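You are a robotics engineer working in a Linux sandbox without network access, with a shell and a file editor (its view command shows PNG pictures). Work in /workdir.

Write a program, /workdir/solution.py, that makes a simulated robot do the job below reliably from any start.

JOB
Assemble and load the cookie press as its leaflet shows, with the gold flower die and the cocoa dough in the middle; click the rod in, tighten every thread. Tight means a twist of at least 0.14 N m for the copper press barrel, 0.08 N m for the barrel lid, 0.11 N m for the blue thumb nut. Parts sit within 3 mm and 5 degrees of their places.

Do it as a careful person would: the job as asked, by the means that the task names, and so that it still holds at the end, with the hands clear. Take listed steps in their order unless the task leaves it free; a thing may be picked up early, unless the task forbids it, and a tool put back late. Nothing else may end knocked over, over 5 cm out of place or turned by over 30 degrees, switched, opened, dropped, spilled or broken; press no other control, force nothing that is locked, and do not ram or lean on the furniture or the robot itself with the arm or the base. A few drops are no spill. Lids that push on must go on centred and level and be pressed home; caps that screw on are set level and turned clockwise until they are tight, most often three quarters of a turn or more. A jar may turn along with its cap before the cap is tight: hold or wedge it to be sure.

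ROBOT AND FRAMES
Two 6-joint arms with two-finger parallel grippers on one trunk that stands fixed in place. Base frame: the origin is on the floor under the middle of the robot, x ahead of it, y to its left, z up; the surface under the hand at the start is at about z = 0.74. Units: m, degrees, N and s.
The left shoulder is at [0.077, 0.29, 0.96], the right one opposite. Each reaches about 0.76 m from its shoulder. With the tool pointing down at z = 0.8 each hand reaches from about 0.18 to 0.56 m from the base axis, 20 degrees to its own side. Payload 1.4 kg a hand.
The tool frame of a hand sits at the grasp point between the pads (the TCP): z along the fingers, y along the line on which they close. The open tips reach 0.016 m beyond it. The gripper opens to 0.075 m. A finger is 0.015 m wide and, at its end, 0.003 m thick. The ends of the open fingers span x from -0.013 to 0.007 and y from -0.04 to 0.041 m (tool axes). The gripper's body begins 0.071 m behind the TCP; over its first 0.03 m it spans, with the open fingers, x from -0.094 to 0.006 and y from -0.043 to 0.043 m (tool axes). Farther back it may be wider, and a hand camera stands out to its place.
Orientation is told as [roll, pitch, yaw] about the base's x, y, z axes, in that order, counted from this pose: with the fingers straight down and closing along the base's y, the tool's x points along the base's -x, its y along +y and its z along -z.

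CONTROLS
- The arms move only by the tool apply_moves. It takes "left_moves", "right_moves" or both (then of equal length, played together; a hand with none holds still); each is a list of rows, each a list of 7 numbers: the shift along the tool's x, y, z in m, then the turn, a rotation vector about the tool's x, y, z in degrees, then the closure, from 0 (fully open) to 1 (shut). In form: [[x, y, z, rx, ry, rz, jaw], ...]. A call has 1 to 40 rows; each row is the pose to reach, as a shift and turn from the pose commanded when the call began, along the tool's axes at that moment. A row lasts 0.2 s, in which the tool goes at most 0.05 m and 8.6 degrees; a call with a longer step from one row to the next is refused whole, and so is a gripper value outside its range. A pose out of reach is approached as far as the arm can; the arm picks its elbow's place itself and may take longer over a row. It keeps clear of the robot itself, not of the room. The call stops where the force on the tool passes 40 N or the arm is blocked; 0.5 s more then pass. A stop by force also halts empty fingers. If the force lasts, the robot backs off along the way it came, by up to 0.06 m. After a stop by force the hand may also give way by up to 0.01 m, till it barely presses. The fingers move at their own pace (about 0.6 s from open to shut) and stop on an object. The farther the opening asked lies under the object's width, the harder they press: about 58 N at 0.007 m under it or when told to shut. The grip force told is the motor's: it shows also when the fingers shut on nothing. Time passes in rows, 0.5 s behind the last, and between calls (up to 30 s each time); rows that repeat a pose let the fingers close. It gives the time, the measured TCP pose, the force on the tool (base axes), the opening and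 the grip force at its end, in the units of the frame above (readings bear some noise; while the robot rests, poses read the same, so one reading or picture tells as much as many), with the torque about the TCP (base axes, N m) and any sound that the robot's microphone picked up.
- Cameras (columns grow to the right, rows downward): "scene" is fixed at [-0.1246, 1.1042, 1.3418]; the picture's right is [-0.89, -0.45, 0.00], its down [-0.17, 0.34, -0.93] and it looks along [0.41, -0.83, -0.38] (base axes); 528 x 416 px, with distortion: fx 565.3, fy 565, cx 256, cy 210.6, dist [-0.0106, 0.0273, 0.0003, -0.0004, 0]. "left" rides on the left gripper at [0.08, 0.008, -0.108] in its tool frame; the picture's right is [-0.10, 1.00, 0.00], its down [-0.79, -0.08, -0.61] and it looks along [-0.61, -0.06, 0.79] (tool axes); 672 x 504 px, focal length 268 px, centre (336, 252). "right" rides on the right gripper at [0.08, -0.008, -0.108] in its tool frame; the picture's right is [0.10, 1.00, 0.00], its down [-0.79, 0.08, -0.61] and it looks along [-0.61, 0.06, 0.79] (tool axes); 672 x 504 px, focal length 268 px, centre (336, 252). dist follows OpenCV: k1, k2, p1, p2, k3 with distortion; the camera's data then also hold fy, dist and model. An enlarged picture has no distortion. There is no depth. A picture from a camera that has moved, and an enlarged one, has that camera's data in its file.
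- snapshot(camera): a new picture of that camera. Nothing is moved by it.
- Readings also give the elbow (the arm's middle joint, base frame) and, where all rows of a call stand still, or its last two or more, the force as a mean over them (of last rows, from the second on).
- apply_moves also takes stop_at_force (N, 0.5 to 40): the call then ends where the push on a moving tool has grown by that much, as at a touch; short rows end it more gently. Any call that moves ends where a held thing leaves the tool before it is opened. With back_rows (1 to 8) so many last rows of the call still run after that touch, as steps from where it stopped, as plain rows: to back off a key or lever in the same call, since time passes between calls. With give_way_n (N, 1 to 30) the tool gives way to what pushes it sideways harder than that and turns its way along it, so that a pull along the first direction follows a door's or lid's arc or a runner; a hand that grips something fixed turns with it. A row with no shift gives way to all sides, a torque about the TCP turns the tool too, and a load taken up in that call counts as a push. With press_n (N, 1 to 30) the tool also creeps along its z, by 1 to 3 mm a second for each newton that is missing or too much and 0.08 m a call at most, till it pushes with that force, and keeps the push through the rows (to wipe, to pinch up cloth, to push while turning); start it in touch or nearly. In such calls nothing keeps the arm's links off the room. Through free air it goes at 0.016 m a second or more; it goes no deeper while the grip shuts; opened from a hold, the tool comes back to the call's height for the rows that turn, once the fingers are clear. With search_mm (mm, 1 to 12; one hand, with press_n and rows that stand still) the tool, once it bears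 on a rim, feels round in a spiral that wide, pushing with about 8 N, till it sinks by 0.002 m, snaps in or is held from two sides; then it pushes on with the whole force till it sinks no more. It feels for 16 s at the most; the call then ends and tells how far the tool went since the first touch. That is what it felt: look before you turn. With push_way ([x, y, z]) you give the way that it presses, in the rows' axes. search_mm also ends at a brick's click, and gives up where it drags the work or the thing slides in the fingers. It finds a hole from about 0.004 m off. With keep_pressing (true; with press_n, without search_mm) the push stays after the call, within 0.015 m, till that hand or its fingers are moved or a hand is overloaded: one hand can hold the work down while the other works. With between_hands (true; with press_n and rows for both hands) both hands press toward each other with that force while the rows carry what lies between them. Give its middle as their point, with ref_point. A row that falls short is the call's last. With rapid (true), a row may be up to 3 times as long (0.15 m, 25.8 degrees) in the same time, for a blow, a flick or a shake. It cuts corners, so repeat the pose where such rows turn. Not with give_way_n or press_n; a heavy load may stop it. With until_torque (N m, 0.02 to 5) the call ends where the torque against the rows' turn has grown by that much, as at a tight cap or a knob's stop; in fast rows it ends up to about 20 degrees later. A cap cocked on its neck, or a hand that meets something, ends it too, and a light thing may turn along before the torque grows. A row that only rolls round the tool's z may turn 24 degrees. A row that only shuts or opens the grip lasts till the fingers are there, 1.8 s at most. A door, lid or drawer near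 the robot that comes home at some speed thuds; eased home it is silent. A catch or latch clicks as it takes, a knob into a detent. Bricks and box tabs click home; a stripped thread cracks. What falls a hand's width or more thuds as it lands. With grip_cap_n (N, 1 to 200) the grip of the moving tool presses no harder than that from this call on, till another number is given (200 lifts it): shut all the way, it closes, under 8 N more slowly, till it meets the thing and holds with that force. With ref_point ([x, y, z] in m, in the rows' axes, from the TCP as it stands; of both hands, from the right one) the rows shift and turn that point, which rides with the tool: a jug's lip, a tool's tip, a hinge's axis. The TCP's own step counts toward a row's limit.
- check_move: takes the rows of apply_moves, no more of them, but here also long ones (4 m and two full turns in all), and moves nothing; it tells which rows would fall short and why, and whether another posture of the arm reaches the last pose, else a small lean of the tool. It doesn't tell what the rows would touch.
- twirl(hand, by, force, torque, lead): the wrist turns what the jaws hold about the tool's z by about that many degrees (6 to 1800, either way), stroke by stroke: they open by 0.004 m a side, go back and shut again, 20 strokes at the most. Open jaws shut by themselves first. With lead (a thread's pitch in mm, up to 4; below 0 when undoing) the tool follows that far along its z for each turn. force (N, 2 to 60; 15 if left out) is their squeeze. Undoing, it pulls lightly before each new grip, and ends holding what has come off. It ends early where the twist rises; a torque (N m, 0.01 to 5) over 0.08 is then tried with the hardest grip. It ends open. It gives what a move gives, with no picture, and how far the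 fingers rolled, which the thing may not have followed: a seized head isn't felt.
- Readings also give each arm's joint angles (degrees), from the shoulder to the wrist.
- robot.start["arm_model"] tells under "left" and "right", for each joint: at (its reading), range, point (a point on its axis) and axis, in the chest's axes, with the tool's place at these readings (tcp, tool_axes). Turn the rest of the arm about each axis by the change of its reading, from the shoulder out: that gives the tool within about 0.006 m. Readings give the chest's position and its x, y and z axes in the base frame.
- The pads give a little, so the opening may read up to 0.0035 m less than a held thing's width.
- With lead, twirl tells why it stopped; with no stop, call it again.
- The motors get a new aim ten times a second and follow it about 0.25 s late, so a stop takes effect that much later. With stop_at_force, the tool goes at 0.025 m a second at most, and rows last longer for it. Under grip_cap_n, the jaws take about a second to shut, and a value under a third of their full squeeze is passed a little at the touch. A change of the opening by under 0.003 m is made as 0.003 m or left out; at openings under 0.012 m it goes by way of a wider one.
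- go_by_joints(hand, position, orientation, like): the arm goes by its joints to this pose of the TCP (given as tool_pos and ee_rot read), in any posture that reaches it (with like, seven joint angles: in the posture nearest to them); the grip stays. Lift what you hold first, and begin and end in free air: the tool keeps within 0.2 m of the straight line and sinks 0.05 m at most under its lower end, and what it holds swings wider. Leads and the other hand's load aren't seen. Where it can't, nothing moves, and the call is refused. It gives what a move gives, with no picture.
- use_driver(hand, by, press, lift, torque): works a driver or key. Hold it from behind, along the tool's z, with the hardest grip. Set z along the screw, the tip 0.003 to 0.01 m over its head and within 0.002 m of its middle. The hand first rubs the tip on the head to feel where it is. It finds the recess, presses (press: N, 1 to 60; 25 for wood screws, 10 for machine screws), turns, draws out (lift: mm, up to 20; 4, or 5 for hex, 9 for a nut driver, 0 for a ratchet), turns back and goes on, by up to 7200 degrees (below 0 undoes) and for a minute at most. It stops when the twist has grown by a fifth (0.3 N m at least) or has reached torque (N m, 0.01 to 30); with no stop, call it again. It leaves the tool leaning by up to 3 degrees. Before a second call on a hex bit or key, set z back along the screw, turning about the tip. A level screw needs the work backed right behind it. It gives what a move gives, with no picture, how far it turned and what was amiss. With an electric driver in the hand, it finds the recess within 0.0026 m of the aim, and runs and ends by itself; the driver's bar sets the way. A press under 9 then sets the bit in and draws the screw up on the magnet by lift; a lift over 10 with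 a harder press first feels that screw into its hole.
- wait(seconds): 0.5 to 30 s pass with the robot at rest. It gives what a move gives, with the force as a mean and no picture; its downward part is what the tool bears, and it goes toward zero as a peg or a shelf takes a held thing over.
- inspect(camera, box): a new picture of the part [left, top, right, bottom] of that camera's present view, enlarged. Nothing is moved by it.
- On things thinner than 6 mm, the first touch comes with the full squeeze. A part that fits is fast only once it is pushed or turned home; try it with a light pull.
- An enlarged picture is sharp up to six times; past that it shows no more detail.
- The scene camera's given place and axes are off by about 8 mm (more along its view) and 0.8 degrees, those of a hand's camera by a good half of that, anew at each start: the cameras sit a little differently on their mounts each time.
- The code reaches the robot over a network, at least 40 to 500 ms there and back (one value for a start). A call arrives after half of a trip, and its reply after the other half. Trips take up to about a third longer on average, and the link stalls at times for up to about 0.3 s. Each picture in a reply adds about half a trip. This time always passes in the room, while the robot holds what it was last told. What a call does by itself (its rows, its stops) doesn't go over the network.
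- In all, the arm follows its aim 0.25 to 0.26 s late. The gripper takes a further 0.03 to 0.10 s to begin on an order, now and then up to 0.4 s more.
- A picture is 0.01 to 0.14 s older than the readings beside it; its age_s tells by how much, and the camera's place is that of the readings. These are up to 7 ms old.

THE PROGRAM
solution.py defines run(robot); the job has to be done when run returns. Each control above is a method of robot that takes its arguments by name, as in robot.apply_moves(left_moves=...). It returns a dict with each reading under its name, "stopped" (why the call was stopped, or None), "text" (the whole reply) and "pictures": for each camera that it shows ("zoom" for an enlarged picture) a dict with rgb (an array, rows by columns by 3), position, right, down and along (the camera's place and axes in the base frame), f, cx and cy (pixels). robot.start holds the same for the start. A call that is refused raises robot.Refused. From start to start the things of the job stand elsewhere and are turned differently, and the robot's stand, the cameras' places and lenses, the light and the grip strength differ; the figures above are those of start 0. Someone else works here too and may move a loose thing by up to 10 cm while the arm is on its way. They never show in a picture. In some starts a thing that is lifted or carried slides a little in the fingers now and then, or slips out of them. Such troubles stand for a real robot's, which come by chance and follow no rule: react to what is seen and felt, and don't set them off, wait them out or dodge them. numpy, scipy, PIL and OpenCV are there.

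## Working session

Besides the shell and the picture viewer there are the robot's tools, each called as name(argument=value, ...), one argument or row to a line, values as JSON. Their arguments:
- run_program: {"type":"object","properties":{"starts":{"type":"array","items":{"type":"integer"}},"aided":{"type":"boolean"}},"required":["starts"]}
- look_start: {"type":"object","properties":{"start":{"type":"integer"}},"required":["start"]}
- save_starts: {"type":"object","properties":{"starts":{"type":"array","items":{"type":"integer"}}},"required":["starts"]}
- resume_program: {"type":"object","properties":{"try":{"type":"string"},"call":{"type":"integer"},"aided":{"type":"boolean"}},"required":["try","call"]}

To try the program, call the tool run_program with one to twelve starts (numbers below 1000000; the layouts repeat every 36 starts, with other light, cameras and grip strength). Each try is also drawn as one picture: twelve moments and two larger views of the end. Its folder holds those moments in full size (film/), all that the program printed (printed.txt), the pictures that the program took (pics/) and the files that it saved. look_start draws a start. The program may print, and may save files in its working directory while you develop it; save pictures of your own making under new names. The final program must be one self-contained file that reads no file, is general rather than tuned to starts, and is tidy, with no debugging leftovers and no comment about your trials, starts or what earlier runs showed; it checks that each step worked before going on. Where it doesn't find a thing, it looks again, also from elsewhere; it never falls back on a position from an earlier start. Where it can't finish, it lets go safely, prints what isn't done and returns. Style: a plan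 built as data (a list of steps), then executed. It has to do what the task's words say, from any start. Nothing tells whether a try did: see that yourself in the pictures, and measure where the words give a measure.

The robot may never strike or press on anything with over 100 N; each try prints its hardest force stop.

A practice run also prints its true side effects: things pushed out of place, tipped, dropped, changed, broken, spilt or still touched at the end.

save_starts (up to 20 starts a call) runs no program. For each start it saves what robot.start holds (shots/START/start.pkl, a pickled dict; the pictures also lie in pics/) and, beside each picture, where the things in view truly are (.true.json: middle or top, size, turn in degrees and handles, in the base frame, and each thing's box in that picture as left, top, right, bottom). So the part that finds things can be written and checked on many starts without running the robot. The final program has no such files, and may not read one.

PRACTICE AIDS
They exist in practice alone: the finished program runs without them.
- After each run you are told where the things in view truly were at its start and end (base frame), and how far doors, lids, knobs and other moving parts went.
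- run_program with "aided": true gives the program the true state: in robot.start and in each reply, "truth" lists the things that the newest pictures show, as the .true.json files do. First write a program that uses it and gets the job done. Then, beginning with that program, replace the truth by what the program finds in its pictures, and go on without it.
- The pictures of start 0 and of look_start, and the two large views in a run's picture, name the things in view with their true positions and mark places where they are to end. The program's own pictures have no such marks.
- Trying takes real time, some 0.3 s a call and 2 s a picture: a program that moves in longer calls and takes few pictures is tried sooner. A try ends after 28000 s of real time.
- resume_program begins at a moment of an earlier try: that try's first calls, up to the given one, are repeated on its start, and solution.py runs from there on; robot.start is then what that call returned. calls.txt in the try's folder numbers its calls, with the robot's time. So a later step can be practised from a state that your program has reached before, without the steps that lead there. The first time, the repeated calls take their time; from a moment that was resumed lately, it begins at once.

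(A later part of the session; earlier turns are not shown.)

```bash
cd /workdir && cat src/job.py
```

```text
PLAN = [
    ("survey", "table"),
    ("stand", "foot"),
    ("insert", "die"),
    ("insert", "barrel"),
    ("screw", "barrel"),
    ("insert", "honey"),
    ("insert", "cocoa"),
    ("insert", "honey"),
    ("insert", "piston"),
    ("insert", "rod"),
    ("click", "rod"),
    ("insert", "lid"),
    ("screw", "lid"),
    ("inspect", "rod"),
    ("insert", "handle"),
    ("insert", "nut"),
    ("screw", "nut"),
    ("leave", "press"),
]
ATTEMPTS = 6
DOUGH_BED, DOUGH_STEP = 0.02, 0.0294
PALM_POINT, TAP_OPENING = np.array([-0.06, 0, -0.0645]), 0.038
ROD_LENGTH, TAP_FROM, TAP_STROKE, TAP_STEP = 0.094, 0.07, 0.09, 0.0005
SECOND_TRIES = np.array([(0.3, 0), (1.2, 0), (-0.7, 0), (2, 0), (0.6, 0.8), (0.6, -0.8), (-1.5, 0)]) * 0.0013


class Job:
    """The steps of the plan. Each can be begun again after trouble."""

    def __init__(self, robot):
        self.world = World(robot)
        self.eyes, self.planner, self.hands = Eyes(self.world), Planner(self.world), Hands(self.world)
        self.worker, self.foot, self.part, self.levels = None, None, None, {}

    def do(self, action, name):
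        trouble = self.part = None
        for _ in range(ATTEMPTS):
            if self.world.heard("crash"):
                raise Trouble("something has broken")
            try:
                if trouble:
                    self.recover(trouble)
                return getattr(self, action)(name)
            except (Trouble, self.world.robot.Refused) as error:
                print(f"{action} {name}: {error}")
                trouble = error
        raise trouble

    def loose(self, name):
        """The part of that name that is still to be put into the press."""
        self.part = self.part or next(thing for thing in self.world.things if thing.name == name and thing not in self.world.pressed)
        return self.part

    def survey(self, _):
        pictures = []
        for arm in self.world.arms:
            if arm.mount is arm.told_mount and not arm.find_mount(arm.adopt(self.world.robot.start["pictures"][arm.side])):
                arm.find_mount(arm.picture())
        for arm in self.world.arms[::-1]:
            pictures += self.eyes.look_round(arm, SURVEY[arm.side])
        missing = self.eyes.take_stock(pictures)
        if missing:
            for arm in self.world.arms[::-1]:
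                pictures += self.eyes.look_round(arm, np.array(SURVEY[arm.side]) + [10, -3, 6, -6, 0, -20])
            missing = self.eyes.take_stock(pictures)
        if missing:
            raise Trouble("not found: " + ", ".join(missing))

    def carrier(self, thing):
        return next((arm for arm in self.world.arms if arm.held is thing), None)

    def put_aside(self, thing, move):
        if not np.isfinite(move.cost):
            raise Trouble(f"neither hand can get at the {thing.name}")
        self.hands.take(thing, move)
        self.hands.set_down(move.arm, move.end)

    def stand(self, name):
        """Put the foot where one hand can work from above and the other reach in from the side."""
        world, planner = self.world, self.planner
        self.foot, world.pressed = world.named(name), []
        self.worker, in_the_way = planner.choose_site()
        for thing in in_the_way:
            anywhere = [(np.zeros(len(PARTS[thing.name].grasps)), PARTS[thing.name].grasps)] * 2
            self.put_aside(thing, planner.detour(thing, self.worker, anywhere))
        if np.linalg.norm((self.foot.T[:3, 3] - planner.site)[:2]) > 0.012:
            ends = planner.each_arm(planner.handling, self.foot, pose(planner.site))
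            move = planner.best_move(self.foot, planner.each_arm(planner.handling, self.foot, self.foot.T), ends)
            if not np.isfinite(move.cost):
                self.put_aside(self.foot, planner.detour(self.foot, self.worker, ends))
                move = planner.best_move(self.foot, planner.each_arm(planner.handling, self.foot, self.foot.T), ends)
            self.put_aside(self.foot, move)
        world.pressed = [self.foot]

    def entries(self, thing):
        """Poses in which a part can go into the press; the handle has to fit the square, and leave the rod free to be held."""
        entry = pose(apply(self.foot.T, PARTS[thing.name].entry * UP))
        if thing.name != "handle":
            return entry @ TURNS
        yaws = azimuth(self.world.named("rod").T[:3, 0]) + np.arange(0, 360, 90)
        costs = self.planner.hold(self.worker, self.foot.T[:3, 3], yaws)[0]
        return spun(entry, yaws[costs <= costs.min() + 1])

    def fetch(self, thing):
        """Take a part in a grasp in which it can go into the press, by way of a free spot if that is easier."""
        planner = self.planner
        ends = planner.each_arm(planner.fitting, thing, self.entries(thing))
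        for last in (False, True):
            move = planner.best_move(thing, planner.each_arm(planner.handling, thing, thing.T), ends)
            aside = Move(np.inf) if last or move.cost < 7 or thing.name == "rod" else planner.detour(thing, self.worker, ends)
            if np.isfinite(move.cost) and move.cost <= aside.cost:
                return self.hands.take(thing, move)
            self.put_aside(thing, aside)

    def line_up(self, arm, thing):
        """Look at the press past the held part. Gives the part's poses at its entry and where it is let go."""
        world, hands, part = self.world, self.hands, PARTS[thing.name]
        ends = self.entries(thing)
        over = max(world.top() - ends[0, 2, 3], 0) + 0.008
        tools = ends @ inv(thing.grip)
        costs = self.planner.awkwardness(arm, tools, over, arm.width, [thing] + world.pressed)
        ahead, aside, higher = part.view
        views = np.array([[shifted(tool, (over + up * higher) * UP + ahead * np.cross(tool[:3, 1], UP) + side * aside * tool[:3, 1])
                           for up in (1, 0) for side in (1, -1)] for tool in tools])
        costs = costs[:, None] + 0.3 * self.planner.awkwardness(arm, views, 0, arm.width, [thing] + world.pressed) + [0, 0, 2, 2]
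        if not np.isfinite(costs.min()):
            raise Trouble(f"the {thing.name} cannot be put in as it is held")
        best = np.unravel_index(costs.argmin(), costs.shape)
        hands.approach(arm, views[best], 0)
        hands.feel(arm)
        hands.spot(arm, self.foot, least=0.3)
        axes, target = ends[best[0], :3, :3], self.foot
        if thing.name in ("rod", "lid", "handle", "nut"):
            target = world.named("piston" if thing.name == "rod" else "rod")
            hands.spot(arm, target, LEANING, 0.25)
        if thing.name == "handle":
            self.read_square(arm, target)
            axes = rot(UP * wrap(angle_about(UP, axes[:, 0], target.T[:3, 0]), math.pi / 2)) @ axes
        level = apply(inv(target.T), self.foot.T[:3, 3])[2]
        entry = pose(apply(target.T, (level + max(part.entry, 0.21 * (thing.name == "lid"))) * UP), axes)
        entry[2, 3] = self.foot.T[2, 3] + part.entry
        base = self.foot if thing.name == "lid" else target
        end = pose([*apply(base.T, (part.release[0] + (base is target) * level) * UP)[:2], self.foot.T[2, 3] + part.release[0]], axes)
        arm.slide(shifted(entry, over * UP) @ inv(thing.grip), speed=0.012)
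        return entry, end

    def read_square(self, arm, rod):
        """Measure how the square on the rod is turned."""
        picture = self.hands.close_up(arm, Thing("square", rod.T, [SQUARE]), 0.012)
        spread = [0.0003] * 3 + [0.002, 0.002, 0.2]
        fits = [self.world.find(picture, rod, spread, guess=rod.T @ turn, count=1, only=[SQUARE]) for turn in TURNS[:6]]
        fit = max(filter(None, fits), key=lambda fit: fit.support, default=None)
        if fit:
            rod.T = pose(rod.T[:3, 3], fit.T[:3, :3])

    def insert(self, name):
        """Put a part into the press."""
        world, hands, part = self.world, self.hands, PARTS[name]
        thing = self.loose(name)
        if thing in world.pressed:
            return
        if not self.carrier(thing):
            self.fetch(thing)
        arm = self.carrier(thing)
        for shift in SECOND_TRIES:
            entry, end = self.line_up(arm, thing)
            shift = shift[0] * (-1 if name == "nut" else 1) * np.cross(arm.tool[:3, 1], UP) + shift[1] * arm.tool[:3, 1]
            hands.bring(arm, shifted(entry, shift + 0.003 * UP))
            for _ in range(3):
                shift += hands.sight(arm)
                miss = (world.pose_of(thing) - shifted(entry, shift))[:3, 3]
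                if np.linalg.norm(miss * [1, 1, 0.3]) < 0.0008:
                    break
                hands.bring(arm, shifted(entry, shift), 0.0006)
            hands.lower(arm, shifted(entry, shift), shifted(end, shift), 0.002 if part.entry > 0.21 or name == "rod" else 0.003)
            if self.entered(arm):
                break
            hands.rise(arm, world.top() + 0.008 - world.pose_of(thing)[2, 3])
        else:
            raise Trouble(f"the {name} does not go in")
        hands.let_go(arm, 0.03 if name == "piston" else min(part.opening + 0.006, 0.075))
        thing.T = pose([*end[:2, 3], self.foot.T[2, 3] + self.rest_height(thing)], end[:3, :3])
        lowest = apply(arm.tool, [0, 0, 0.016])[2]
        hands.rise(arm, max(world.top(), thing.corners()[:, 2].max()) + 0.012 - lowest)
        if not (self.in_place(thing, arm) or name == "die" and self.prod(thing)):
            raise Lost(thing, "in its place")

    def entered(self, arm):
        """Whether the held part is far enough in to be let go. The foot's mouth is shallow, so there it has to look centred too."""
        name, shallow = arm.held.name, arm.held.name in ("die", "barrel")
        if shallow:
            self.hands.sight(arm)
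        at = (self.world.pose_of(arm.held) - self.foot.T)[:3, 3]
        if at[2] < PARTS[name].release[1] and not (shallow and np.linalg.norm(at[:2]) > 0.002):
            return True
        return name in THREADS and self.caught(arm)

    def prod(self, die):
        """Push down, with the tips of the shut fingers, a die that hangs aslant in the foot. Tells whether it is in place then."""
        world, hands, arm = self.world, self.hands, self.worker
        if not world.on_press(die.middle(), 0.005):
            return False
        tools = TURNS @ top_grasps(PARTS["die"].rest, [0])[0]
        tool = tools[self.planner.awkwardness(arm, pose(self.foot.T[:3, 3]) @ tools, 0.03, 0, [die, self.foot]).argmin()]
        hands.approach(arm, shifted(tool, self.foot.T[:3, 3]), 0.03, 0.001)
        hands.spot(arm, self.foot, least=0.3)
        arm.slide(shifted(tool, self.foot.T[:3, 3] + 0.022 * UP), within=0.0015)
        arm.slide(shifted(tool, self.foot.T[:3, 3]), speed=0.003)
        hands.rise(arm, 0.03)
        return self.in_place(die)

    def caught(self, arm):
        """Try with a light lift whether the held part's thread has taken, so that the press comes along; if so, set it back."""
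        world, hands, foot = self.world, self.hands, self.foot
        low, before = world.pose_of(arm.held), arm.tool
        hands.rise(arm, 0.012)
        lifted = arm.tool
        if arm.held.name == "barrel":
            arm.slide(shifted(lifted, self.planner.free_way(arm, foot, 0.028)))
        picture = hands.close_up(arm, foot, 0.02)
        fits = [hands.find_press(picture, T, NEARBY * [0.8, 0.8, 0.6, 3, 3, 1]) for T in (foot.T, arm.tool @ inv(before) @ foot.T)]
        left, carried = [fit.merit if fit else 0 for fit in fits]
        arm.slide(lifted)
        if carried < max(left, 0.3):
            return False
        hands.lower(arm, world.pose_of(arm.held), shifted(low, -0.005 * UP), 0.003)
        return True

    def rest_height(self, thing):
        return PARTS[thing.name].rest or DOUGH_BED + DOUGH_STEP * sum(PARTS[other.name].force is None for other in self.world.pressed)

    def peer(self, aside, turn):
        """Bring the working hand's camera over the press, at a distance from its axis."""
        arm, axis = self.worker, self.foot.T[:3, 3] * [1, 1, 0]
        yaws = azimuth(axis - arm.base) + turn + np.arange(-30, 31, 15)
        tools = np.array([pose(axis + (0.08 - aside) * heading(yaw) + (self.world.top() + 0.035) * UP, hand_axes(yaw, -lean))
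                          for yaw in yaws for lean in (0, 15, 30)])
        costs = self.planner.awkwardness(arm, tools, 0, 0.075)
        if np.isfinite(costs.min()):
            self.hands.approach(arm, tools[costs.argmin()], 0, 0.075)
        return arm

    def in_place(self, thing, arm=None):
        """Look, if need be from several sides, whether a part lies where it should in the press; if so it belongs to it from now on."""
        world, brittle, before = self.world, PARTS[thing.name].force is None, thing.T
        world.pressed.append(thing)
        height = self.rest_height(thing) - DOUGH_STEP * brittle
        thing.T = upright(before, apply(self.foot.T, height * UP))
        views = [(0.012, 0), (0.012, 60), (0.012, -60)] if brittle else [(0.07, 0), (0.07, 70), (0.05, -70)]
        for view in ([None] if arm and not brittle else []) + views:
            eye = self.peer(*view) if view else arm
            try:
                self.hands.spot(eye, self.foot, least=0.3)
                self.hands.spot(eye, thing, PERCHED, 0.35)
            except Lost:
                continue
            at = inv(self.foot.T) @ thing.T
            if abs(at[2, 3] - height) < (0.008 if brittle else 0.0045) and np.linalg.norm(at[:2, 3]) < 0.004 and tilt(at) < (9 if brittle else 4.5):
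                return True
        world.pressed.remove(thing)
        return False

    def click(self, name):
        """Tap the rod home with the palm, from a little nearer each time; a lasting push would crush the dough."""
        world, hands, arm = self.world, self.hands, self.worker
        rod = world.named(name)
        if not world.heard("snap"):
            tools = pose(apply(rod.T, ROD_LENGTH * UP)) @ TURNS @ pose(axes=FINGERS_DOWN) @ pose(-PALM_POINT)
            costs = self.planner.awkwardness(arm, tools, TAP_FROM, TAP_OPENING, world.pressed)
            if not np.isfinite(costs.min()):
                raise Trouble("the hand cannot get over the rod")
            hands.approach(arm, tools[costs.argmin()], TAP_FROM, TAP_OPENING)
            hands.spot(arm, self.foot, least=0.3)
            hands.spot(arm, rod, PERCHED, 0.3)
            touch = pose([*apply(rod.T, ROD_LENGTH * UP)[:2], self.foot.T[2, 3] + PARTS[name].rest + ROD_LENGTH], tools[costs.argmin(), :3, :3])
            arm.slide(shifted(touch, TAP_FROM * UP) @ pose(-PALM_POINT), within=0.0015, point=PALM_POINT, rise=1)
            arm.relax()
            for _ in range(50):
                arm.flick(TAP_STROKE, TAP_STEP)
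                if arm.stopped or world.heard("snap") or world.heard("crash"):
                    break
            hands.rise(arm, touch[2, 3] + TAP_STROKE - apply(arm.tool, PALM_POINT)[2])
        if not world.heard("snap"):
            raise Trouble("the rod did not click")
        rod.T = shifted(rod.T, -0.002 * UP)

    def inspect(self, name):
        """See how the square on the rod is turned, so that the handle can be taken to match."""
        arm, rod = self.peer(0.07, 0), self.world.named(name)
        self.hands.spot(arm, self.foot, least=0.3)
        self.hands.spot(arm, rod, LEANING, 0.25)
        self.read_square(arm, rod)

    def hold_rod(self):
        """Take hold of the rod under the handle with the other hand, so that it cannot turn with the nut.

        Should the rod slip as the nut gets tight, the handle comes round against the fingers and stops it."""
        world, hands, holder = self.world, self.hands, self.world.other(self.worker)
        (cost,), (tool,) = self.planner.hold(self.worker, self.foot.T[:3, 3], [azimuth(world.named("handle").T[:3, 0])])
        if not np.isfinite(cost):
            raise Trouble("the other hand cannot reach the rod")
        hold = shifted(tool, -self.foot.T[:3, 3])
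        hands.approach(holder, tool @ pose([0, 0, -HOLD_WAY]), 0, PARTS["rod"].opening)
        for back, spread in ((0.025, 1.3 * ON_TABLE), (0, NEARBY)):
            hands.spot(holder, self.foot, spread, 0.3)
            holder.slide(shifted(hold, self.foot.T[:3, 3]) @ pose([0, 0, -back]), within=0.001 + back / 10, point=PAD)
        holder.anchored = True
        hands.shut(holder, world.named("rod"), FULL_GRIP)
        return holder.q

    def release_rod(self):
        holder = self.world.other(self.worker)
        if holder.anchored:
            holder.set_jaw(PARTS["rod"].opening)
            holder.slide(holder.tool @ pose([0, 0, -HOLD_WAY]))
            holder.anchored = False

    def screw(self, name):
        """Run a part down its thread stroke by stroke and tighten it, pushing so that the foot cannot turn along."""
        world, hands, arm = self.world, self.hands, self.worker
        thing, part, thread = world.named(name), PARTS[name], THREADS[name]
        other = self.hold_rod() if name == "nut" else None
        yaws = self.planner.sweep(arm, thing, thing.T[:3, 3], other)
        if len(yaws) < 8:
            raise Trouble(f"there is no room to turn the {name}")
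        grasps = spun(np.eye(4), yaws) @ thread.grasp
        tools = pose(thing.T[:3, 3] + 0.026 * UP) @ grasps
        best = self.planner.awkwardness(arm, tools, 0, part.opening, world.pressed).argmin()
        above, grasp = tools[best], grasps[best]
        hands.approach(arm, above, 0, part.opening)
        self.levels.setdefault(name, self.level(arm, thing))
        arm.slide(pose(thing.T[:3, 3]) @ grasp)
        sweep, stiff, tight = yaws[0] - yaws[-1], False, False
        while not tight:
            left = 360 * thread.turns - 40 - thing.screwed
            if left < -400:
                raise Trouble(f"the {name} does not get tight")
            if left > 20 and not stiff:
                stroke = min(left, sweep)
                grip = hands.turn_to(arm, thing, yaws[0] - (sweep - stroke) / 2)
                angles = np.linspace(0, stroke, int(stroke / (45 if thread.push else 110)) + 2)[1:]
                stiff = hands.twist(arm, thing, grip, angles, thread.push, 0.6 * thread.twist) is not None
            else:
                stroke = min(70, sweep)
                grip = hands.turn_to(arm, thing, yaws[0] - (sweep - stroke) / 2)
                twist = hands.twist(arm, thing, grip, np.arange(5, stroke + 1, 5), 1.3 * thread.push, thread.twist)
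                stiff, tight = False, twist is not None and twist > thread.twist
            arm.set_jaw(part.opening)
        hands.rise(arm, above[2, 3] - arm.tool[2, 3])
        arm.slide(above, speed=0.02)
        self.release_rod()
        if self.levels[name] - self.level(arm, thing) < part.rest - thread.seat - 0.0025:
            raise Trouble(f"the {name} is not screwed home")
        thing.T = self.foot.T @ pose(thread.seat * UP)
        if name != "nut":
            self.foot.body.append((thing.body[0][0], pose(thread.seat * UP)))
            world.things.remove(thing)
            world.pressed.remove(thing)

    def level(self, arm, thing):
        """Measure how high a part sits on the press."""
        self.hands.spot(arm, self.foot, least=0.3)
        self.hands.spot(arm, thing, PERCHED, 0.3)
        return (inv(self.foot.T) @ thing.T)[2, 3]

    def leave(self, _):
        for arm in self.world.arms:
            self.world.park(arm)

    def recover(self, trouble):
        """Get the hands clear, put down what cannot be used as it is held, and look for what is lost."""
        world, hands = self.world, self.hands
        lost = trouble.thing if isinstance(trouble, Lost) else None
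        for arm in sorted(world.arms, key=lambda arm: arm.anchored):
            if arm.anchored:
                self.release_rod()
                continue
            if arm.held and not hands.holds(arm):
                lost = arm.held
                hands.let_go(arm, PARTS[lost.name].opening)
            elif not arm.held and arm.jaw > 0.99:
                arm.set_jaw(min(arm.width + 0.016, 0.075))
            low = min(apply(arm.tool, [0, 0, 0.016])[2], arm.held.corners(world.pose_of(arm.held))[:, 2].min() if arm.held else 9)
            near = world.pressed and np.linalg.norm((arm.tool - self.foot.T)[:2, 3]) < 0.07
            if low < (world.top() + 0.008 if near else TABLE + 0.05):
                hands.rise(arm, (world.top() + 0.012 if near else TABLE + 0.055) - low)
        for arm in world.arms:
            if arm.held is lost is not None:
                self.release_unseen(arm)
            elif arm.held and not lost and arm.held.name != "rod":
                self.put_back(arm)
        if lost:
            self.find_again(lost)

    def release_unseen(self, arm):
        """Open the fingers on a brittle part that no longer shows between them, low over a free spot in case it is still there."""
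        thing, last = arm.held, self.world.pose_of(arm.held)
        try:
            self.put_back(arm)
        except Lost:
            thing.T = last
        if arm.held:
            self.hands.let_go(arm, PARTS[thing.name].opening)

    def put_back(self, arm):
        thing = arm.held
        lies = np.array([T @ turn for T in self.planner.lies(thing, self.worker) for turn in TURNS])
        costs = self.planner.awkwardness(arm, lies @ inv(thing.grip), PARTS[thing.name].rise, opening_for(thing)) if len(lies) else [np.inf]
        if np.isfinite(min(costs)):
            self.hands.set_down(arm, lies[np.argmin(costs)])

    def find_again(self, thing):
        world = self.world
        if thing in world.pressed:
            self.eyes.look_for(self.foot)
        elif thing is self.part and world.on_press(thing.middle(), 0.07) and self.in_place(thing):
            return
        elif thing.name == "rod":
            holder = world.named("rod holder")
            if self.eyes.look_for(holder):
                thing.T = shifted(holder.T, 0.008 * UP)
        elif not self.eyes.look_for(thing) and not world.on_press(thing.middle()):
            raise Lost(thing, "to be seen anywhere")

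    def give_up(self):
        """Leave nothing in the hands, and the hands clear."""
        for step in (lambda: self.recover(Trouble()), lambda: self.leave(None)):
            try:
                step()
            except (Trouble, self.world.robot.Refused) as error:
                print(f"while letting go: {error}")


def run(robot):
    job = Job(robot)
    for count, (action, name) in enumerate(PLAN):
        try:
            job.do(action, name)
        except (Trouble, robot.Refused) as error:
            job.give_up()
            print(f"Stopped, as {error}. Not done: " + ", ".join(" ".join(step) for step in PLAN[count:]))
            return
    print("The cookie press is assembled and loaded.")
```

```bash
cd /workdir && cat src/arm.py src/world.py src/parts.py src/shapes.py
```

```text
TABLE = 0.74
FINGER = np.array([(6.5, 0, 15.7), (-4.6, 0, 15.8), (-16.9, 0, 2.2), (-34.6, 0, -24.9), (6.45, 2.5, 15.25), (7.6, 6.6, -13.2),
                   (9.3, 20, -49.7), (6.1, 1.7, 15.8), (7, 0, -50), (-50, 0, -50), (-4.6, 2.5, 15.3), (-45, 18, -50)])
PALM = Block([(x, y, z) for x in (-94, 9) for y in (-50, 50) for z in (-62, -125)])
FINGER_BALLS = np.array([(5, 1.5, 14.5, 1.5), (-3, 1.5, 14.5, 1.5), (4.5, 2, 7, 2.5), (-9, 2, 7, 2), (4, 2.5, -2, 3),
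                         (-17, 2, -2, 2.5), (4, 3.5, -15, 4), (-12, 3.5, -15, 4), (-27, 3, -15, 4), (1, 7, -32, 7),
                         (-22, 7, -32, 7), (-44, 5, -32, 6), (-3, 11, -52, 11), (-35, 11, -52, 11), (-62, 8, -48, 9),
                         (-92, 8, -58, 9)]) / 1000
HAND_BALLS = np.array([(x, y, -86, 15) for x in (-9, -44, -79) for y in (-28, 0, 28)]
                      + [(-44, 0, -122, 32), (-44, 0, -160, 34), (15, 0, -118, 14), (50, 0, -122, 14),
                         (88, 0, -121, 24)]) / 1000
FRICTION = np.radians([0.2, 0.8, 0.5, 0.2, 0.22, 0.22])
SCATTER = np.radians([0.06, 0.17, 0.3, 0.13, 0.05, 0.1])
SLACK = np.radians([0.12, 0, 0, 0, 0.2, 0.4])
STIFFNESS = np.array([80, 80, 80, 10, 10, 10])
FULL_GRIP = 200
ROW = 0.048, 8.4


class Trouble(Exception):
    """A step did not go as it should."""


class Lost(Trouble):
    """A thing is not where it should be."""

    def __init__(self, thing, where):
        super().__init__(f"the {thing.name} is not {where}")
        self.thing = thing


class Arm:
    """One arm with its camera. Joint angles q and poses are true ones: the readings plus the offsets found."""

    def __init__(self, robot, side):
        start = robot.start
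        self.robot, self.side = robot, side
        self.sign = 1 if side == "left" else -1
        self.chain = self.told = Chain(start["arm_model"][side], pose(start["chest position"], np.array(start["chest axes"]).T))
        self.base = self.chain.points[0] * [1, 1, 0]
        self.offsets, self.errors, self.heard = np.zeros(6), np.zeros(14), ""
        self.note(start)
        along, right = unit([-0.6095, -0.06 * self.sign, 0.7905]), unit([-0.098 * self.sign, 0.9952, 0])
        self.told_mount = camera_pose({"position": [0.0798, 0.008 * self.sign, -0.1077], "right": right,
                                       "down": np.cross(along, right), "along": along})
        self.mount = self.seen_mount = self.told_mount
        self.aim, self.adrift = self.reading, False
        self.friction, self.sag, self.way = FRICTION.copy(), np.zeros(6), np.zeros(6)
        self.doubt = np.array([np.diag([0.004, 0.25 * friction]) ** 2 for friction in FRICTION])
        self.jaw, self.held, self.strained, self.anchored = 0.0, None, False, False
        self.fingers = [Block(FINGER * [1, s, 1]) for s in (-1, 1)]

    def note(self, reply):
        told = {key[len(self.side) + 1:]: value for key, value in reply.items() if key.startswith(self.side + "_")}
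        self.reading = self.told.solve(pose(told["tool_pos"], hand_axes(*told["ee_rot"][::-1])))[0]
        self.width, self.squeeze = told["width"], told["grasp_force"]
        self.force, self.torque = np.array(told.get("mean force", told["ft_force"])), np.array(told["torque"])
        self.stopped = reply["stopped"] or ("out of reach" if self.side + " hand out of reach" in reply["text"] else None)
        self.heard += " ".join(line for line in reply["text"].splitlines() if "heard" in line)

    @property
    def q(self):
        return self.reading + self.offsets

    @property
    def tool(self):
        return self.chain.forward(self.q)

    def hand_solids(self):
        tool = self.tool
        return [(finger, tool @ pose([0, s * self.width / 2, 0])) for finger, s in zip(self.fingers, (-1, 1))] + [(PALM, tool)]

    def balls(self, q, width=None):
        """Centres [..., n, 3] and radii of balls that cover the hand, wrist and arm."""
        links = self.chain.links(q)
        tool = links[..., 5, :, :] @ self.chain.tool
        half = np.array([0, (max(self.width, 0.0751 * (1 - self.jaw)) if width is None else width) / 2, 0, 0])
        hand = np.vstack([FINGER_BALLS + half, (FINGER_BALLS + half) * [1, -1, 1, 1], HAND_BALLS])
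        centres = [np.einsum("...ij,nj->...ni", tool[..., :3, :3], hand[:, :3]) + tool[..., None, :3, 3]]
        p = self.chain.points
        on_links = [(1, p[1:2] + np.outer([0.5, 0.75, 1], p[2] - p[1])), (2, p[2:3] + np.outer([0.25, 0.5, 0.75, 1], p[3] - p[2])),
                    (3, np.array([p[4] + 0.02 * unit(p[4] - self.chain.wrist)]))]
        for link, points in on_links:
            T = links[..., link, :, :]
            centres.append(np.einsum("...ij,nj->...ni", T[..., :3, :3], points) + T[..., None, :3, 3])
        return np.concatenate(centres, -2), np.r_[hand[:, 3], np.full(8, 0.042)]

    def send(self, aims, **options):
        """Play commanded joint angles as rows."""
        aims = np.clip(aims, self.told.low, self.told.high)
        for _ in range(3):
            tools = self.chain.forward(np.vstack([self.aim, aims]))
            counts = [int(max(np.divide(gap(a, b), ROW)) / (3 if options.get("rapid") else 1)) + 1 for a, b in zip(tools, tools[1:])]
            aims = np.vstack([np.linspace(a, b, n + 1)[1:] for a, b, n in zip(np.vstack([self.aim, aims]), aims, counts)])
        for part in np.split(aims, range(40, len(aims), 40)):
            steps = inv(self.chain.forward(self.aim)) @ self.chain.forward(part)
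            rows = np.c_[steps[:, :3, 3], np.degrees(rotvec(steps[:, :3, :3])), np.full(len(part), self.jaw)]
            self.note(self.robot.apply_moves(**{self.side + "_moves": rows.tolist()}, **options))
            self.aim = part[-1]
            if self.stopped or "press_n" in options or "give_way_n" in options:
                self.lose_aim()
                break

    def lose_aim(self):
        self.aim, self.adrift, self.way = self.reading + self.sag, True, np.zeros(6)
        self.doubt[:, 0, 0] += 1e-4

    def regain_aim(self):
        if self.adrift:
            T = self.told.forward(self.reading)
            self.note(self.robot.go_by_joints(hand=self.side, position=T[:3, 3].tolist(), orientation=rpy(T[:3, :3]).tolist()))
            self.aim, self.adrift, self.sag, self.way = self.told.solve(T)[0], False, np.zeros(6), np.zeros(6)

    def follow(self, path, speed, steady=False, learn=True, push=0.0, **options):
        """Move along joint angles at a speed in m a row, leading each joint by its friction and by a downward push in N."""
        path = np.vstack([self.q, path])
        tools = self.chain.forward(path)
        shift = np.linalg.norm(np.diff(tools[:, :3, 3], axis=0), axis=1)
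        turn = np.linalg.norm(rotvec(np.swapaxes(tools[:-1, :3, :3], 1, 2) @ tools[1:, :3, :3]), axis=1)
        turn = np.maximum(turn, np.abs(np.diff(path, axis=0)).max(1))
        rows = np.r_[0, np.cumsum(np.maximum(shift / speed, turn / min(0.4 if options.get("rapid") else 0.14 if steady else 0.1, 5 * speed)) + 1e-9)]
        count = int(rows[-1] * (1 if steady else 1.5)) + (1 if steady else 2)
        share = np.arange(count + 1) / count
        share = share if steady else share ** 2 * (3 - 2 * share)
        goals = np.stack([np.interp(share * rows[-1], rows, joint) for joint in path.T], 1)
        aims, mark, way = [], goals[0], np.zeros(6)
        for goal in goals[1:]:
            moves = np.abs(goal - mark) > 5e-4
            way, mark = np.where(moves, np.sign(goal - mark), way), np.where(moves, goal, mark)
            aims.append(goal - self.offsets + self.sag + self.friction * way + (self.bearing(goal, (0, 0, 0), push) if push else 0))
        before, self.way, self.strained = self.reading, way, True
        self.send(np.array(aims), **options)
        self.doubt[:, 0, 0] += 1e-4 * shift.sum() + 1e-7
        if learn and not (self.stopped or options or push):
            surprise = np.clip(self.aim - self.reading - self.sag - self.friction * way, -0.02, 0.02)
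            stuck = np.abs(self.reading - before) < 5e-4
            surprise = np.where(stuck, np.abs(goals[-1] - goals[0]).clip(0, 0.003) * way, surprise)
            self.learn(surprise, np.abs(mark - goals[0]) > 5e-4, 0.002 + 0.06 * speed)

    def learn(self, surprise, moved, noise):
        """A Kalman step for each joint's sag and friction, from how far it ended off its expected place."""
        effect = np.stack([moved, self.way * moved], 1)
        spread = np.einsum("jab,jb->ja", self.doubt, effect)
        gain = spread / (np.sum(spread * effect, 1) + noise ** 2)[:, None]
        self.doubt -= gain[:, :, None] * spread[:, None]
        self.sag = np.clip(self.sag + gain[:, 0] * surprise, -0.04, 0.04)
        self.friction = np.clip(self.friction + gain[:, 1] * surprise, 0.3 * FRICTION, 2.5 * FRICTION)

    def line(self, goal, start=None):
        """Joint angles along the straight way to a pose."""
        start = self.tool if start is None else start
        shift, turn = gap(start, goal)
        count = int(max(shift / 0.004, turn / 2)) + 1
        path, room = self.chain.solve(np.array([between(start, goal, (k + 1) / count) for k in range(count)]))
        if room[-1] < -0.02:
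            raise Trouble(f"the {self.side} arm cannot reach there")
        return path

    def slide(self, goal, within=None, point=(0, 0, 0), speed=0.008, rise=0.45):
        """Go straight to a pose; with within, correct until a point of the tool is that near, its height counting by rise."""

        def miss(q):
            tool = self.chain.forward(q)
            return np.r_[(apply(goal, point) - apply(tool, point)) * [1, 1, rise], 0.04 * rotvec(goal[:3, :3] @ tool[:3, :3].T)]

        if gap(self.tool, goal)[0] > 0.004 or gap(self.tool, goal)[1] > 1.5:
            self.follow(self.line(goal), speed)
            self.expect_free()
        for attempt in range(8 if within else 0):
            if np.linalg.norm(miss(self.q)) < within * (1 + attempt / 6):
                break
            if attempt > 1 and np.linalg.norm(miss(self.q)) > 0.012:
                raise Trouble(f"the {self.side} hand does not get to its place")
            self.nudge(miss)

    def nudge(self, miss):
        """Correct a small miss, a function of the joint angles, with the joints that do it with the least scatter."""
        now = miss(self.q)
        J = np.array([(now - miss(self.q + 1e-4 * joint)) / 1e-4 for joint in np.eye(6)]).T
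        choices = []
        for used in np.array(list(np.ndindex((2,) * 6))[1:]):
            step = np.linalg.lstsq(J * used, now, rcond=1e-6)[0] * used
            choices.append((np.sum((J @ step - now) ** 2) + np.sum((J * SCATTER * used) ** 2), step))
        self.follow([self.q + min(choices, key=lambda choice: choice[0])[1]], 0.01, steady=True)
        self.expect_free()

    def bearing(self, q, point, force):
        """How far each joint has to be aimed beyond its place for a point of the tool to push down with a force."""
        heights = apply(np.eye(4), [apply(T, point) for T in self.chain.forward(np.vstack([q, q + 1e-4 * np.eye(6)]))])[:, 2]
        return -force * (heights[1:] - heights[0]) / 1e-4 / STIFFNESS

    def flick(self, depth, lower):
        """Aim that far down and at once back, to a little lower than before; the hand follows a little over half of the way."""
        top = self.chain.forward(self.aim)
        self.send(self.chain.solve(np.array([shifted(top, -depth * UP), shifted(top, -lower * UP)]))[0], rapid=True)

    def expect_free(self):
        if self.stopped:
            raise Trouble(f"the {self.side} arm was stopped: {self.stopped}")

    def rest(self):
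        """Take a fresh reading."""
        self.note(self.robot.wait(seconds=0.5))
        return self

    def relax(self):
        """Aim each joint at where it is, so that it rests in the middle of its friction."""
        if self.strained:
            self.way, self.strained = np.zeros(6), False
            self.send(np.array([self.reading + self.sag]))

    def spans(self, width, within):
        """Whether the opening is that of fingers whose pads press on something so wide."""
        return abs(self.width + 0.0015 - width) < within

    def open_on_the_way(self, opening):
        self.jaw = float(np.clip(1 - opening / 0.0751, 0, 1))

    def set_jaw(self, opening, force=None):
        """Open to a width, or shut (opening 0) with a force."""
        self.relax()
        self.jaw = float(np.clip(1 - opening / 0.0751, 0, 1))
        self.doubt[:, 0, 0] += 1e-5
        self.send(np.array([self.aim] * 2), **({} if force is None else {"grip_cap_n": force}))

    def step_jaw(self, opening):
        self.jaw = 1 - opening / 0.0751
        self.send(np.array([self.aim]))

    def gauge(self, opening):
        """Go to about that opening and tell it more finely than it reads.

        The jaws move by whole millimetres, so the way in which they round a half shows on which side of the reading they are."""
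        self.set_jaw(opening + 0.0045, FULL_GRIP)
        asked = self.width - 0.0045
        self.step_jaw(asked)
        return asked + math.copysign(0.00039, self.width - asked)

    def pinch(self, width):
        """Hold something brittle with a few newtons: close to its width, and a millimetre farther if that is hardly felt.

        The jaws squeeze hard if their step ends short of what was asked, so a little less than the step is asked."""
        aim = width + 0.0001
        for _ in range(2):
            opening = self.gauge(width + 0.005)
            aim = opening - math.floor((opening - aim + 0.001) * 1000) / 1000
            self.step_jaw(aim + 0.00027)
            if self.squeeze + self.rest().squeeze > 1.8:
                return
            aim -= 0.0005

    def picture(self, points=None):
        """A new picture, enlarged round the points if any are given; T is the camera's pose."""
        box = None
        if points is not None:
            seen = apply(inv(self.tool @ self.mount), points)
            pixels = 267.6 * seen[:, :2] / np.maximum(seen[:, 2:], 0.02) + [336, 252]
            low, high = np.clip(pixels.min(0), 0, [672, 504]), np.clip(pixels.max(0), 0, [672, 504])
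            size = np.array([4, 3]) * int(np.clip(np.max((high - low) / [4, 3]) + 1, 28, 168))
            corner = np.clip((low + high - size) / 2, 0, [672, 504] - size).astype(int)
            box = [*corner.tolist(), *(corner + size).tolist()] if size[0] < 600 else None
        if box:
            data = self.robot.inspect(camera=self.side, box=box)["pictures"]["zoom"]
        else:
            data = self.robot.snapshot(camera=self.side)["pictures"][self.side]
        return self.adopt(data)

    def adopt(self, data):
        self.reading = self.told.solve(camera_pose(data) @ inv(self.told_mount))[0]
        picture = Picture(data)
        picture.arm, picture.reading = self, self.reading
        self.place(picture)
        picture.hand = [(shape, inv(picture.T) @ T) for shape, T in self.hand_solids()]
        return picture
< truncated lines 277-397 >
...rm.held.corners(arm.held.grip)) + tool[..., None, :3, 3]
            room = np.minimum(room, corners[..., 2].min(-1) - TABLE + 0.01)
            centres, radii = np.concatenate([centres, corners], -2), np.r_[radii, np.zeros(corners.shape[-2])]
        for thing in self.standing():
            corners = thing.corners()
            near = np.all((centres > corners.min(0) - 0.08) & (centres < corners.max(0) + 0.08), -1)
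            if thing not in ignore and near.any():
                distance = np.full(near.shape, 0.08)
                distance[near] = thing.distance(centres[near])
                room = np.minimum(room, (distance - radii).min(-1))
        return room

    def apart(self, arm, q, width, others):
        """Least distance of the arm from the other one, whose joint angles are given."""
        (mine, radii), (theirs, sizes) = arm.balls(q, width), self.other(arm).balls(others)
        distance = np.linalg.norm(mine[..., radii > 0.003, None, :] - theirs[sizes > 0.003], axis=-1)
        return (distance - radii[radii > 0.003, None] - sizes[sizes > 0.003]).min((-1, -2))

    def ways_up(self, arm, q):
        """Joint paths that lift the hand from a posture, the lowest first: straight up, or by raising the arm."""
        ways = [np.array([q, np.clip(q + lift, arm.chain.low + 0.03, arm.chain.high - 0.03)]) for lift in LIFTS]
        path, room = arm.chain.solve(np.array([shifted(arm.chain.forward(q), height * UP) for height in np.arange(1, 9) * 0.03]))
        ways += [np.vstack([q, path[:count]]) for count in (2, 4, 6, 8) if room[:count].min() > 0.03]
        return [q[None]] + sorted(ways, key=lambda way: arm.chain.forward(way[-1])[2, 3])

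    def travel(self, arm, goal, speed=0.035):
        """Go to a pose by the joints, rising over whatever is in the way."""
        end, room = arm.chain.solve(goal)
        if room < -0.02:
            raise Trouble(f"the {arm.side} arm cannot reach there")
        ends = self.clearance(arm, np.array([arm.q, end]))
        ups, downs = self.ways_up(arm, arm.q), self.ways_up(arm, end)
        best = np.inf, None
        for a, b in sorted(np.ndindex(len(ups), len(downs)), key=lambda ab: (max(ab), sum(ab))):
            via = np.vstack([ups[a], downs[b][::-1]])
            path = np.vstack([np.linspace(p, n, int(np.abs(n - p).max() / 0.035) + 2)[1:] for p, n in zip(via, via[1:])])
            at = arm.chain.forward(path)[:, :3, 3]
            gone = np.cumsum(np.linalg.norm(np.diff(at, axis=0, prepend=[arm.tool[:3, 3]]), axis=1))
            wanted = np.minimum(np.minimum(ends[0] + 0.15 * gone, ends[1] + 0.15 * (gone[-1] - gone)) - 0.002, 0.022)
            clear = self.clearance(arm, path)
            if clear.min() > min(*ends, 0.006) - 0.003 and (wanted - clear).max() < best[0]:
                best = (wanted - clear).max(), path
            if best[0] <= 0:
                break
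        if best[1] is None:
            raise Trouble(f"the {arm.side} arm has no free way")
        if arm.adrift and ends[0] > 0.012:
            arm.regain_aim()
        arm.follow(best[1], speed if best[0] < 0.008 else speed / 2)
        arm.expect_free()
        if arm.adrift and ends[1] > 0.012:
            arm.regain_aim()
            arm.follow([end], speed)

    def park(self, arm):
        goal = pose(arm.base + 0.25 * heading(25 * arm.sign) + 0.98 * UP, hand_axes(25 * arm.sign))
        if gap(arm.tool, goal)[0] > 0.03:
            self.travel(arm, goal)

    def covers(self, picture, thing):
        """Solids that may hide a part of the thing, in the camera's frame."""
        back = inv(picture.T)
        pixels = picture.project(apply(back, thing.corners(self.pose_of(thing))))
        found = list(picture.hand)
        for other in self.things:
            if other is not thing and other.T is not None and not (thing.name == "press" and other in self.pressed):
                for shape, T in other.solids(back @ self.pose_of(other)):
                    theirs = picture.project(apply(T, shape.corners))
                    if np.all(theirs.max(0) > pixels.min(0) - 8) and np.all(theirs.min(0) < pixels.max(0) + 8):
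                        found.append((shape, T))
        other = self.other(picture.arm)
        return found + [(shape, back @ T) for shape, T in other.hand_solids() + self.shelf.solids()]

    def pose_of(self, thing):
        for arm in self.arms:
            if arm.held is thing:
                thing.T = arm.tool @ thing.grip
        return thing.T

    def find(self, picture, thing, spread, axes=np.eye(3), guess=None, count=3, only=()):
        """Fit a thing, or only some of its shapes, near where it should be. The fit's T is in the base frame.

        spread tells how far it may be off along and about the axes."""
        guess = self.pose_of(thing) if guess is None else guess
        back = inv(picture.T)
        body = [solid for solid in thing.body if not only or solid[0] in only]
        covers = self.covers(picture, thing) + [solid for solid in thing.solids(back @ guess) if only and solid[0] not in only]
        fit = locate(picture, body, back @ guess, back @ pose(thing.middle(guess), axes), spread, covers, count)
        if fit:
            fit.T = picture.T @ fit.T
        return fit

    def calibrate(self, sightings, pictures):
        """Joint offsets, the arms' stands and the things' places from sightings: (picture, thing, its middle in the camera's frame)."""
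        things = list({id(thing): thing for _, thing, _ in sightings}.values())
        which = np.array([things.index(thing) for _, thing, _ in sightings])
        side = np.array([self.arms.index(picture.arm) for picture, _, _ in sightings])
        readings = np.array([picture.reading for picture, _, _ in sightings])
        seen = np.array([point for _, _, point in sightings])
        middles = np.array([thing.middle() for thing in things])
        sizes = np.array([np.ptp(thing.corners(), axis=0).max() for thing in things])[which]
        far = np.linalg.norm(seen, axis=1)
        doubt = np.tile([0.035] * 6 + [0.003] * 3 + [0.006] * 2 + [0.004] * 3, 2)

        def errors(x):
            places = middles + np.c_[x[28:].reshape(-1, 2), np.zeros(len(things))]
            miss = np.zeros(seen.shape)
            for k, arm in enumerate(self.arms):
                offsets, chain, mount = arm.corrected(x[14 * k:14 * k + 14])
                T = chain.forward(readings[side == k] + offsets) @ mount
                miss[side == k] = np.einsum("nji,nj->ni", T[:, :3, :3], places[which[side == k]] - T[:, :3, 3]) - seen[side == k]
            deep = np.sum(miss * seen, 1) / far
            across = (miss - deep[:, None] * seen / far[:, None]) / (0.0005 + 0.002 * far[:, None])
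            return np.r_[across.ravel(), deep / (0.001 + 0.0015 * far ** 2 / sizes)], x[:28] / doubt

        x = np.r_[self.left.errors, self.right.errors, np.zeros(2 * len(things))]
        for scale in (20, 5, 2, 1.5):
            weights = 1 / np.sqrt(1 + (errors(x)[0] / scale) ** 2)
            x = optimize.least_squares(lambda x: np.concatenate([e * w for e, w in zip(errors(x), (weights, 1))]), x,
                                       x_scale=0.01, max_nfev=8).x
        for arm, found in zip(self.arms, x[:28].reshape(2, 14)):
            arm.errors = found
            arm.offsets, arm.chain, arm.mount = arm.corrected(found)
        for thing, shift in zip(things, x[28:].reshape(-1, 2)):
            thing.T = shifted(thing.T, [*shift, 0])
        for picture in pictures:
            picture.arm.place(picture)


SPINS = np.arange(0, 360, 15)
TURNS = spun(np.eye(4), SPINS)


def top_grasps(tip, leans):
    """Tool poses in an upright part's frame, with the lowest corner of the fingers at the height tip."""
    grasps = []
    for lean in leans:
        axes = hand_axes(0, -lean)
        pad = np.array([0.001 + 0.003 * math.sin(math.radians(lean)), 0, 0.012])
        grasps.append(pose([*-(axes @ pad)[:2], tip - (FINGER[:4] @ axes[2]).min() / 1000], axes))
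    return np.array(grasps)


def wall_grasps(leans):
    """Tool poses across the barrel's wall, as high as its collar and the palm allow."""
    pad = spatial.ConvexHull(FINGER[:, [0, 2]] / 1000).equations
    collar = np.array([(x, 0, 0.099) for x in np.linspace(-0.011, 0.011, 5)])
    grasps = []
    for lean in leans:
        for flip in (0, math.pi):
            axes = hand_axes(0, -lean) @ rot(flip * UP)
            for height in (0.072, 0.064, 0.056, 0.048):
                grasp = pose(height * UP - 0.001 * axes[:, 2], axes)
                beside = (apply(inv(grasp), collar)[:, [0, 2]] @ pad[:, :2].T + pad[:, 2]).max(1).min()
                if beside > 0.004 and apply(inv(grasp), BARREL.corners)[:, 2].min() > -0.06:
                    grasps.append(grasp)
                    break
    return np.array(grasps)


class Part:
    """How a part is handled. Lengths are given in mm, and heights are those of its bottom in the press.

    width, tip, force: where and how hard the fingers hold it (no force: it is brittle). lean: how far the hand may lean
    at the press. view: from how far ahead, aside and above the hand looks at the press. entry: where the part is lined up.
    release: between which heights it is let go. rest: where it then comes to lie."""

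    def __init__(self, shapes, width, tip, force, lean=0, view=(0, 0, 0), entry=0, release=(0, 0), rest=0, rise=30, grasps=None):
        self.shapes, self.force = shapes, force
        self.width, self.tip, self.entry, self.rest, self.rise = np.array([width, tip, entry, rest, rise]) / 1000
        self.view, self.release = np.array(view) / 1000, np.array(release) / 1000
        self.opening = min(self.width + 0.016, 0.075)
        self.grasps = top_grasps(self.tip, (-10, 0, 10, 20, 27, 34, 40, 45, 50)) if grasps is None else grasps
        self.fit = np.degrees(np.arccos(-self.grasps[:, 2, 2])) < lean + 0.5
        self.turns, self.askew = np.array([TURNS] * len(self.grasps)), np.zeros(len(TURNS))


class Bar(Part):
    """A part that is not round. It can be taken by an end too, and swings into line when the fingers close on it askew."""

    def __init__(self, *arguments):
        super().__init__(*arguments)
        pivots = [np.eye(4)] * len(self.grasps) + [pose([-0.028, 0, 0])] * 4
        self.grasps = np.array(pivots) @ np.vstack([self.grasps, self.grasps[-4:]])
        self.fit = np.r_[self.fit, [False] * 4]
        angles = np.arange(-45, 46, 15)
        self.turns = np.array([[end @ turn @ inv(pivot) for end in spun(np.eye(4), (0, 180)) for turn in spun(pivot, angles)]
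                               for pivot in pivots])
        self.askew = np.tile(np.abs(angles), 2)


class Thread:
    """A thread: its pitch and the seat of its part in mm, its turns, and the grasp, grip, push and twist that it is tightened with."""

    def __init__(self, pitch, seat, turns, tip, lean, force, push, twist):
        self.pitch, self.seat, self.turns, self.force, self.push, self.twist = pitch / 1000, seat / 1000, turns, force, push, twist
        self.grasp = top_grasps(tip / 1000, [lean])[0]


PARTS = {
    "foot": Part([FOOT], 57, 19, 30),
    "die": Part([DIE], 47, 2.5, 20, 20, (0, 60, 0), 36.5, (30.5, 35), 17),
    "barrel": Part([BARREL], 48, 103.5, FULL_GRIP, 62, (0, 75, 12), 36.5, (25, 34.5), 30, 50, wall_grasps(range(30, 141, 10))),
    "honey": Part([DOUGH], 39, 16, None, 34, (0, 50, 0), 141, (124, 131)),
    "cocoa": Part([DOUGH], 39, 16, None, 34, (0, 50, 0), 141, (124, 131)),
    "piston": Part([PISTON], 18, 15, 25, 20, (0, 50, 0), 141, (120, 130), 108.2),
    "rod": Part([SHAFT, SQUARE, STUD], 10, 45, FULL_GRIP, 50, (0, 15, 30), 138, (123, 128.5), 121, 50),
    "lid": Part([LID], 56.4, 7, 30, 27, (40, 0, 0), 204, (126, 135), 131),
    "handle": Bar([HANDLE], 20, 4, 30, 27, (0, 28, 0), 216.5, (194, 198.5), 191),
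    "nut": Part([NUT], 25.4, 5, 25, 27, (28, 0, 0), 216.5, (206, 212), 209.7),
}
THREADS = {
    "barrel": Thread(3, 23.8, 2, 103.5, 0, 40, 12, 0.25),
    "lid": Thread(3, 124.5, 2, 5, -10, 40, 12, 0.2),
    "nut": Thread(1, 203.5, 6, 5, 0, 35, 0, 0.25),
}
STANDS = {"plate": [PLATE], "rod holder": [ROD_HOLDER], "die holder": [DIE_HOLDER], "other die": [DIE], "shelf": [SHELF]}
SHAPES = {**STANDS, **{name: part.shapes for name, part in PARTS.items()}}
BEDS = {"honey": {"plate": 0.0037}, "cocoa": {"plate": 0.0037}, "die": {"die holder": 0.02}, "die holder": {"die": 0, "other die": 0},
        "plate": {"honey": 0, "cocoa": 0}, "rod holder": {"rod": 0}}
WHOLE_PRESS = [Turned([(0, 0), (40, 0), (29, 16), (29, 147), (0, 147)], [], []), Turned([(0, 0), (12, 0), (12, 215), (0, 215)], [], [])]


def rounded(length, width, radius):
    a = np.radians([0, 30, 60, 90])
    corner = np.array([length, width]) / 2 - radius + radius * np.stack([np.cos(a), np.sin(a)], 1)
    half = np.vstack([corner, corner[::-1] * [-1, 1]])
    return np.vstack([half, -half])


def rectangle(length, width):
    return np.array([(1, 1), (-1, 1), (-1, -1), (1, -1)]) * [length / 2, width / 2]


def ring(middle, radius):
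    loop = [middle + radius * heading(angle) for angle in range(0, 361, 30)]
    return list(zip(loop, loop[1:]))


FOOT = Turned([(39, 0), (40, 0), (40, 3), (28.5, 15.6), (28.5, 32), (27.5, 33), (25.7, 33), (24.5, 31.5), (24.5, 17),
               (20, 17), (20, 13), (25, 13)], [1, 2, 5, 6, 9, 10], [2, 3])
DIE = Turned([(0, 0), (22.5, 0), (23.5, 1), (23.5, 6.8), (20.3, 6.8), (20.3, 1.9), (0, 1.9)], [2, 3, 4, 5], [2])
HOLES = Lines(1000 * DIE.corners, sum((ring(1.9 * UP + 10.4 * heading(a), 3.5) for a in range(0, 360, 60)), ring(1.9 * UP, 2.95)))
BARREL = Turned([(22, 0), (23.2, 0), (23.7, 0.9), (23.7, 9), (24, 9.2), (24, 97.5), (26.5, 100), (24, 101), (24, 111.3),
                 (23.3, 112), (22, 112)], [0, 2, 6, 7, 9, 10], [4, 7])
DOUGH = Turned([(0, 0), (18, 0), (19.5, 1.6), (19.5, 25.2), (18.3, 28.6), (10, 29.7), (0, 30)], [], [2], soft=[1, 2, 3, 4])
PISTON = Turned([(0, 0), (19.5, 0), (20.5, 1.4), (20.5, 10), (19.5, 11), (9, 11), (9, 26), (6.35, 26), (5.3, 25), (5.3, 11),
                 (0, 11)], [2, 3, 4, 6, 7, 8], [2, 5])
SHAFT = Turned([(0, 0), (5, 0), (5, 71.9), (0, 71.9)], [1, 2], [1])
SQUARE = prism(rectangle(7.07, 7.07), 72, 82, uprights=True, floor=False)
STUD = Turned([(0, 82.1), (2.85, 82.1), (2.85, 84.5), (2.85, 92.5), (2, 94), (0, 94)], [4], [2, 3])
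LID = Turned([(25, 0), (27, 0), (28.2, 1.5), (28.2, 12.8), (26.7, 15.4), (10.9, 15.4), (9.9, 22.3), (6.5, 22.3), (5.6, 21.3),
              (5.6, 12), (25, 12)], [4, 5, 6, 7, 8], [2], soft=[1, 2, 3])
HANDLE = prism(rounded(88, 20, 8), 0, 12, [rectangle(9, 9)])
NUT = Turned([(0, 0), (11.5, 0), (12.6, 1.5), (12.6, 12.7), (11.5, 14.7), (6, 16.8), (0, 17)], [], [2], soft=[1, 2, 3, 4, 5])
PLATE = Turned([(0, 0), (62, 0), (83, 8), (83, 11), (76, 11), (60, 3.7), (0, 3.7)], [3], [])
ROD_HOLDER = prism(rectangle(56, 56), 0, 32, uprights=True)
DIE_HOLDER = prism(rectangle(236, 60), 0, 12, uprights=True)
SHELF = prism(rectangle(320, 920), 800, 850)
```

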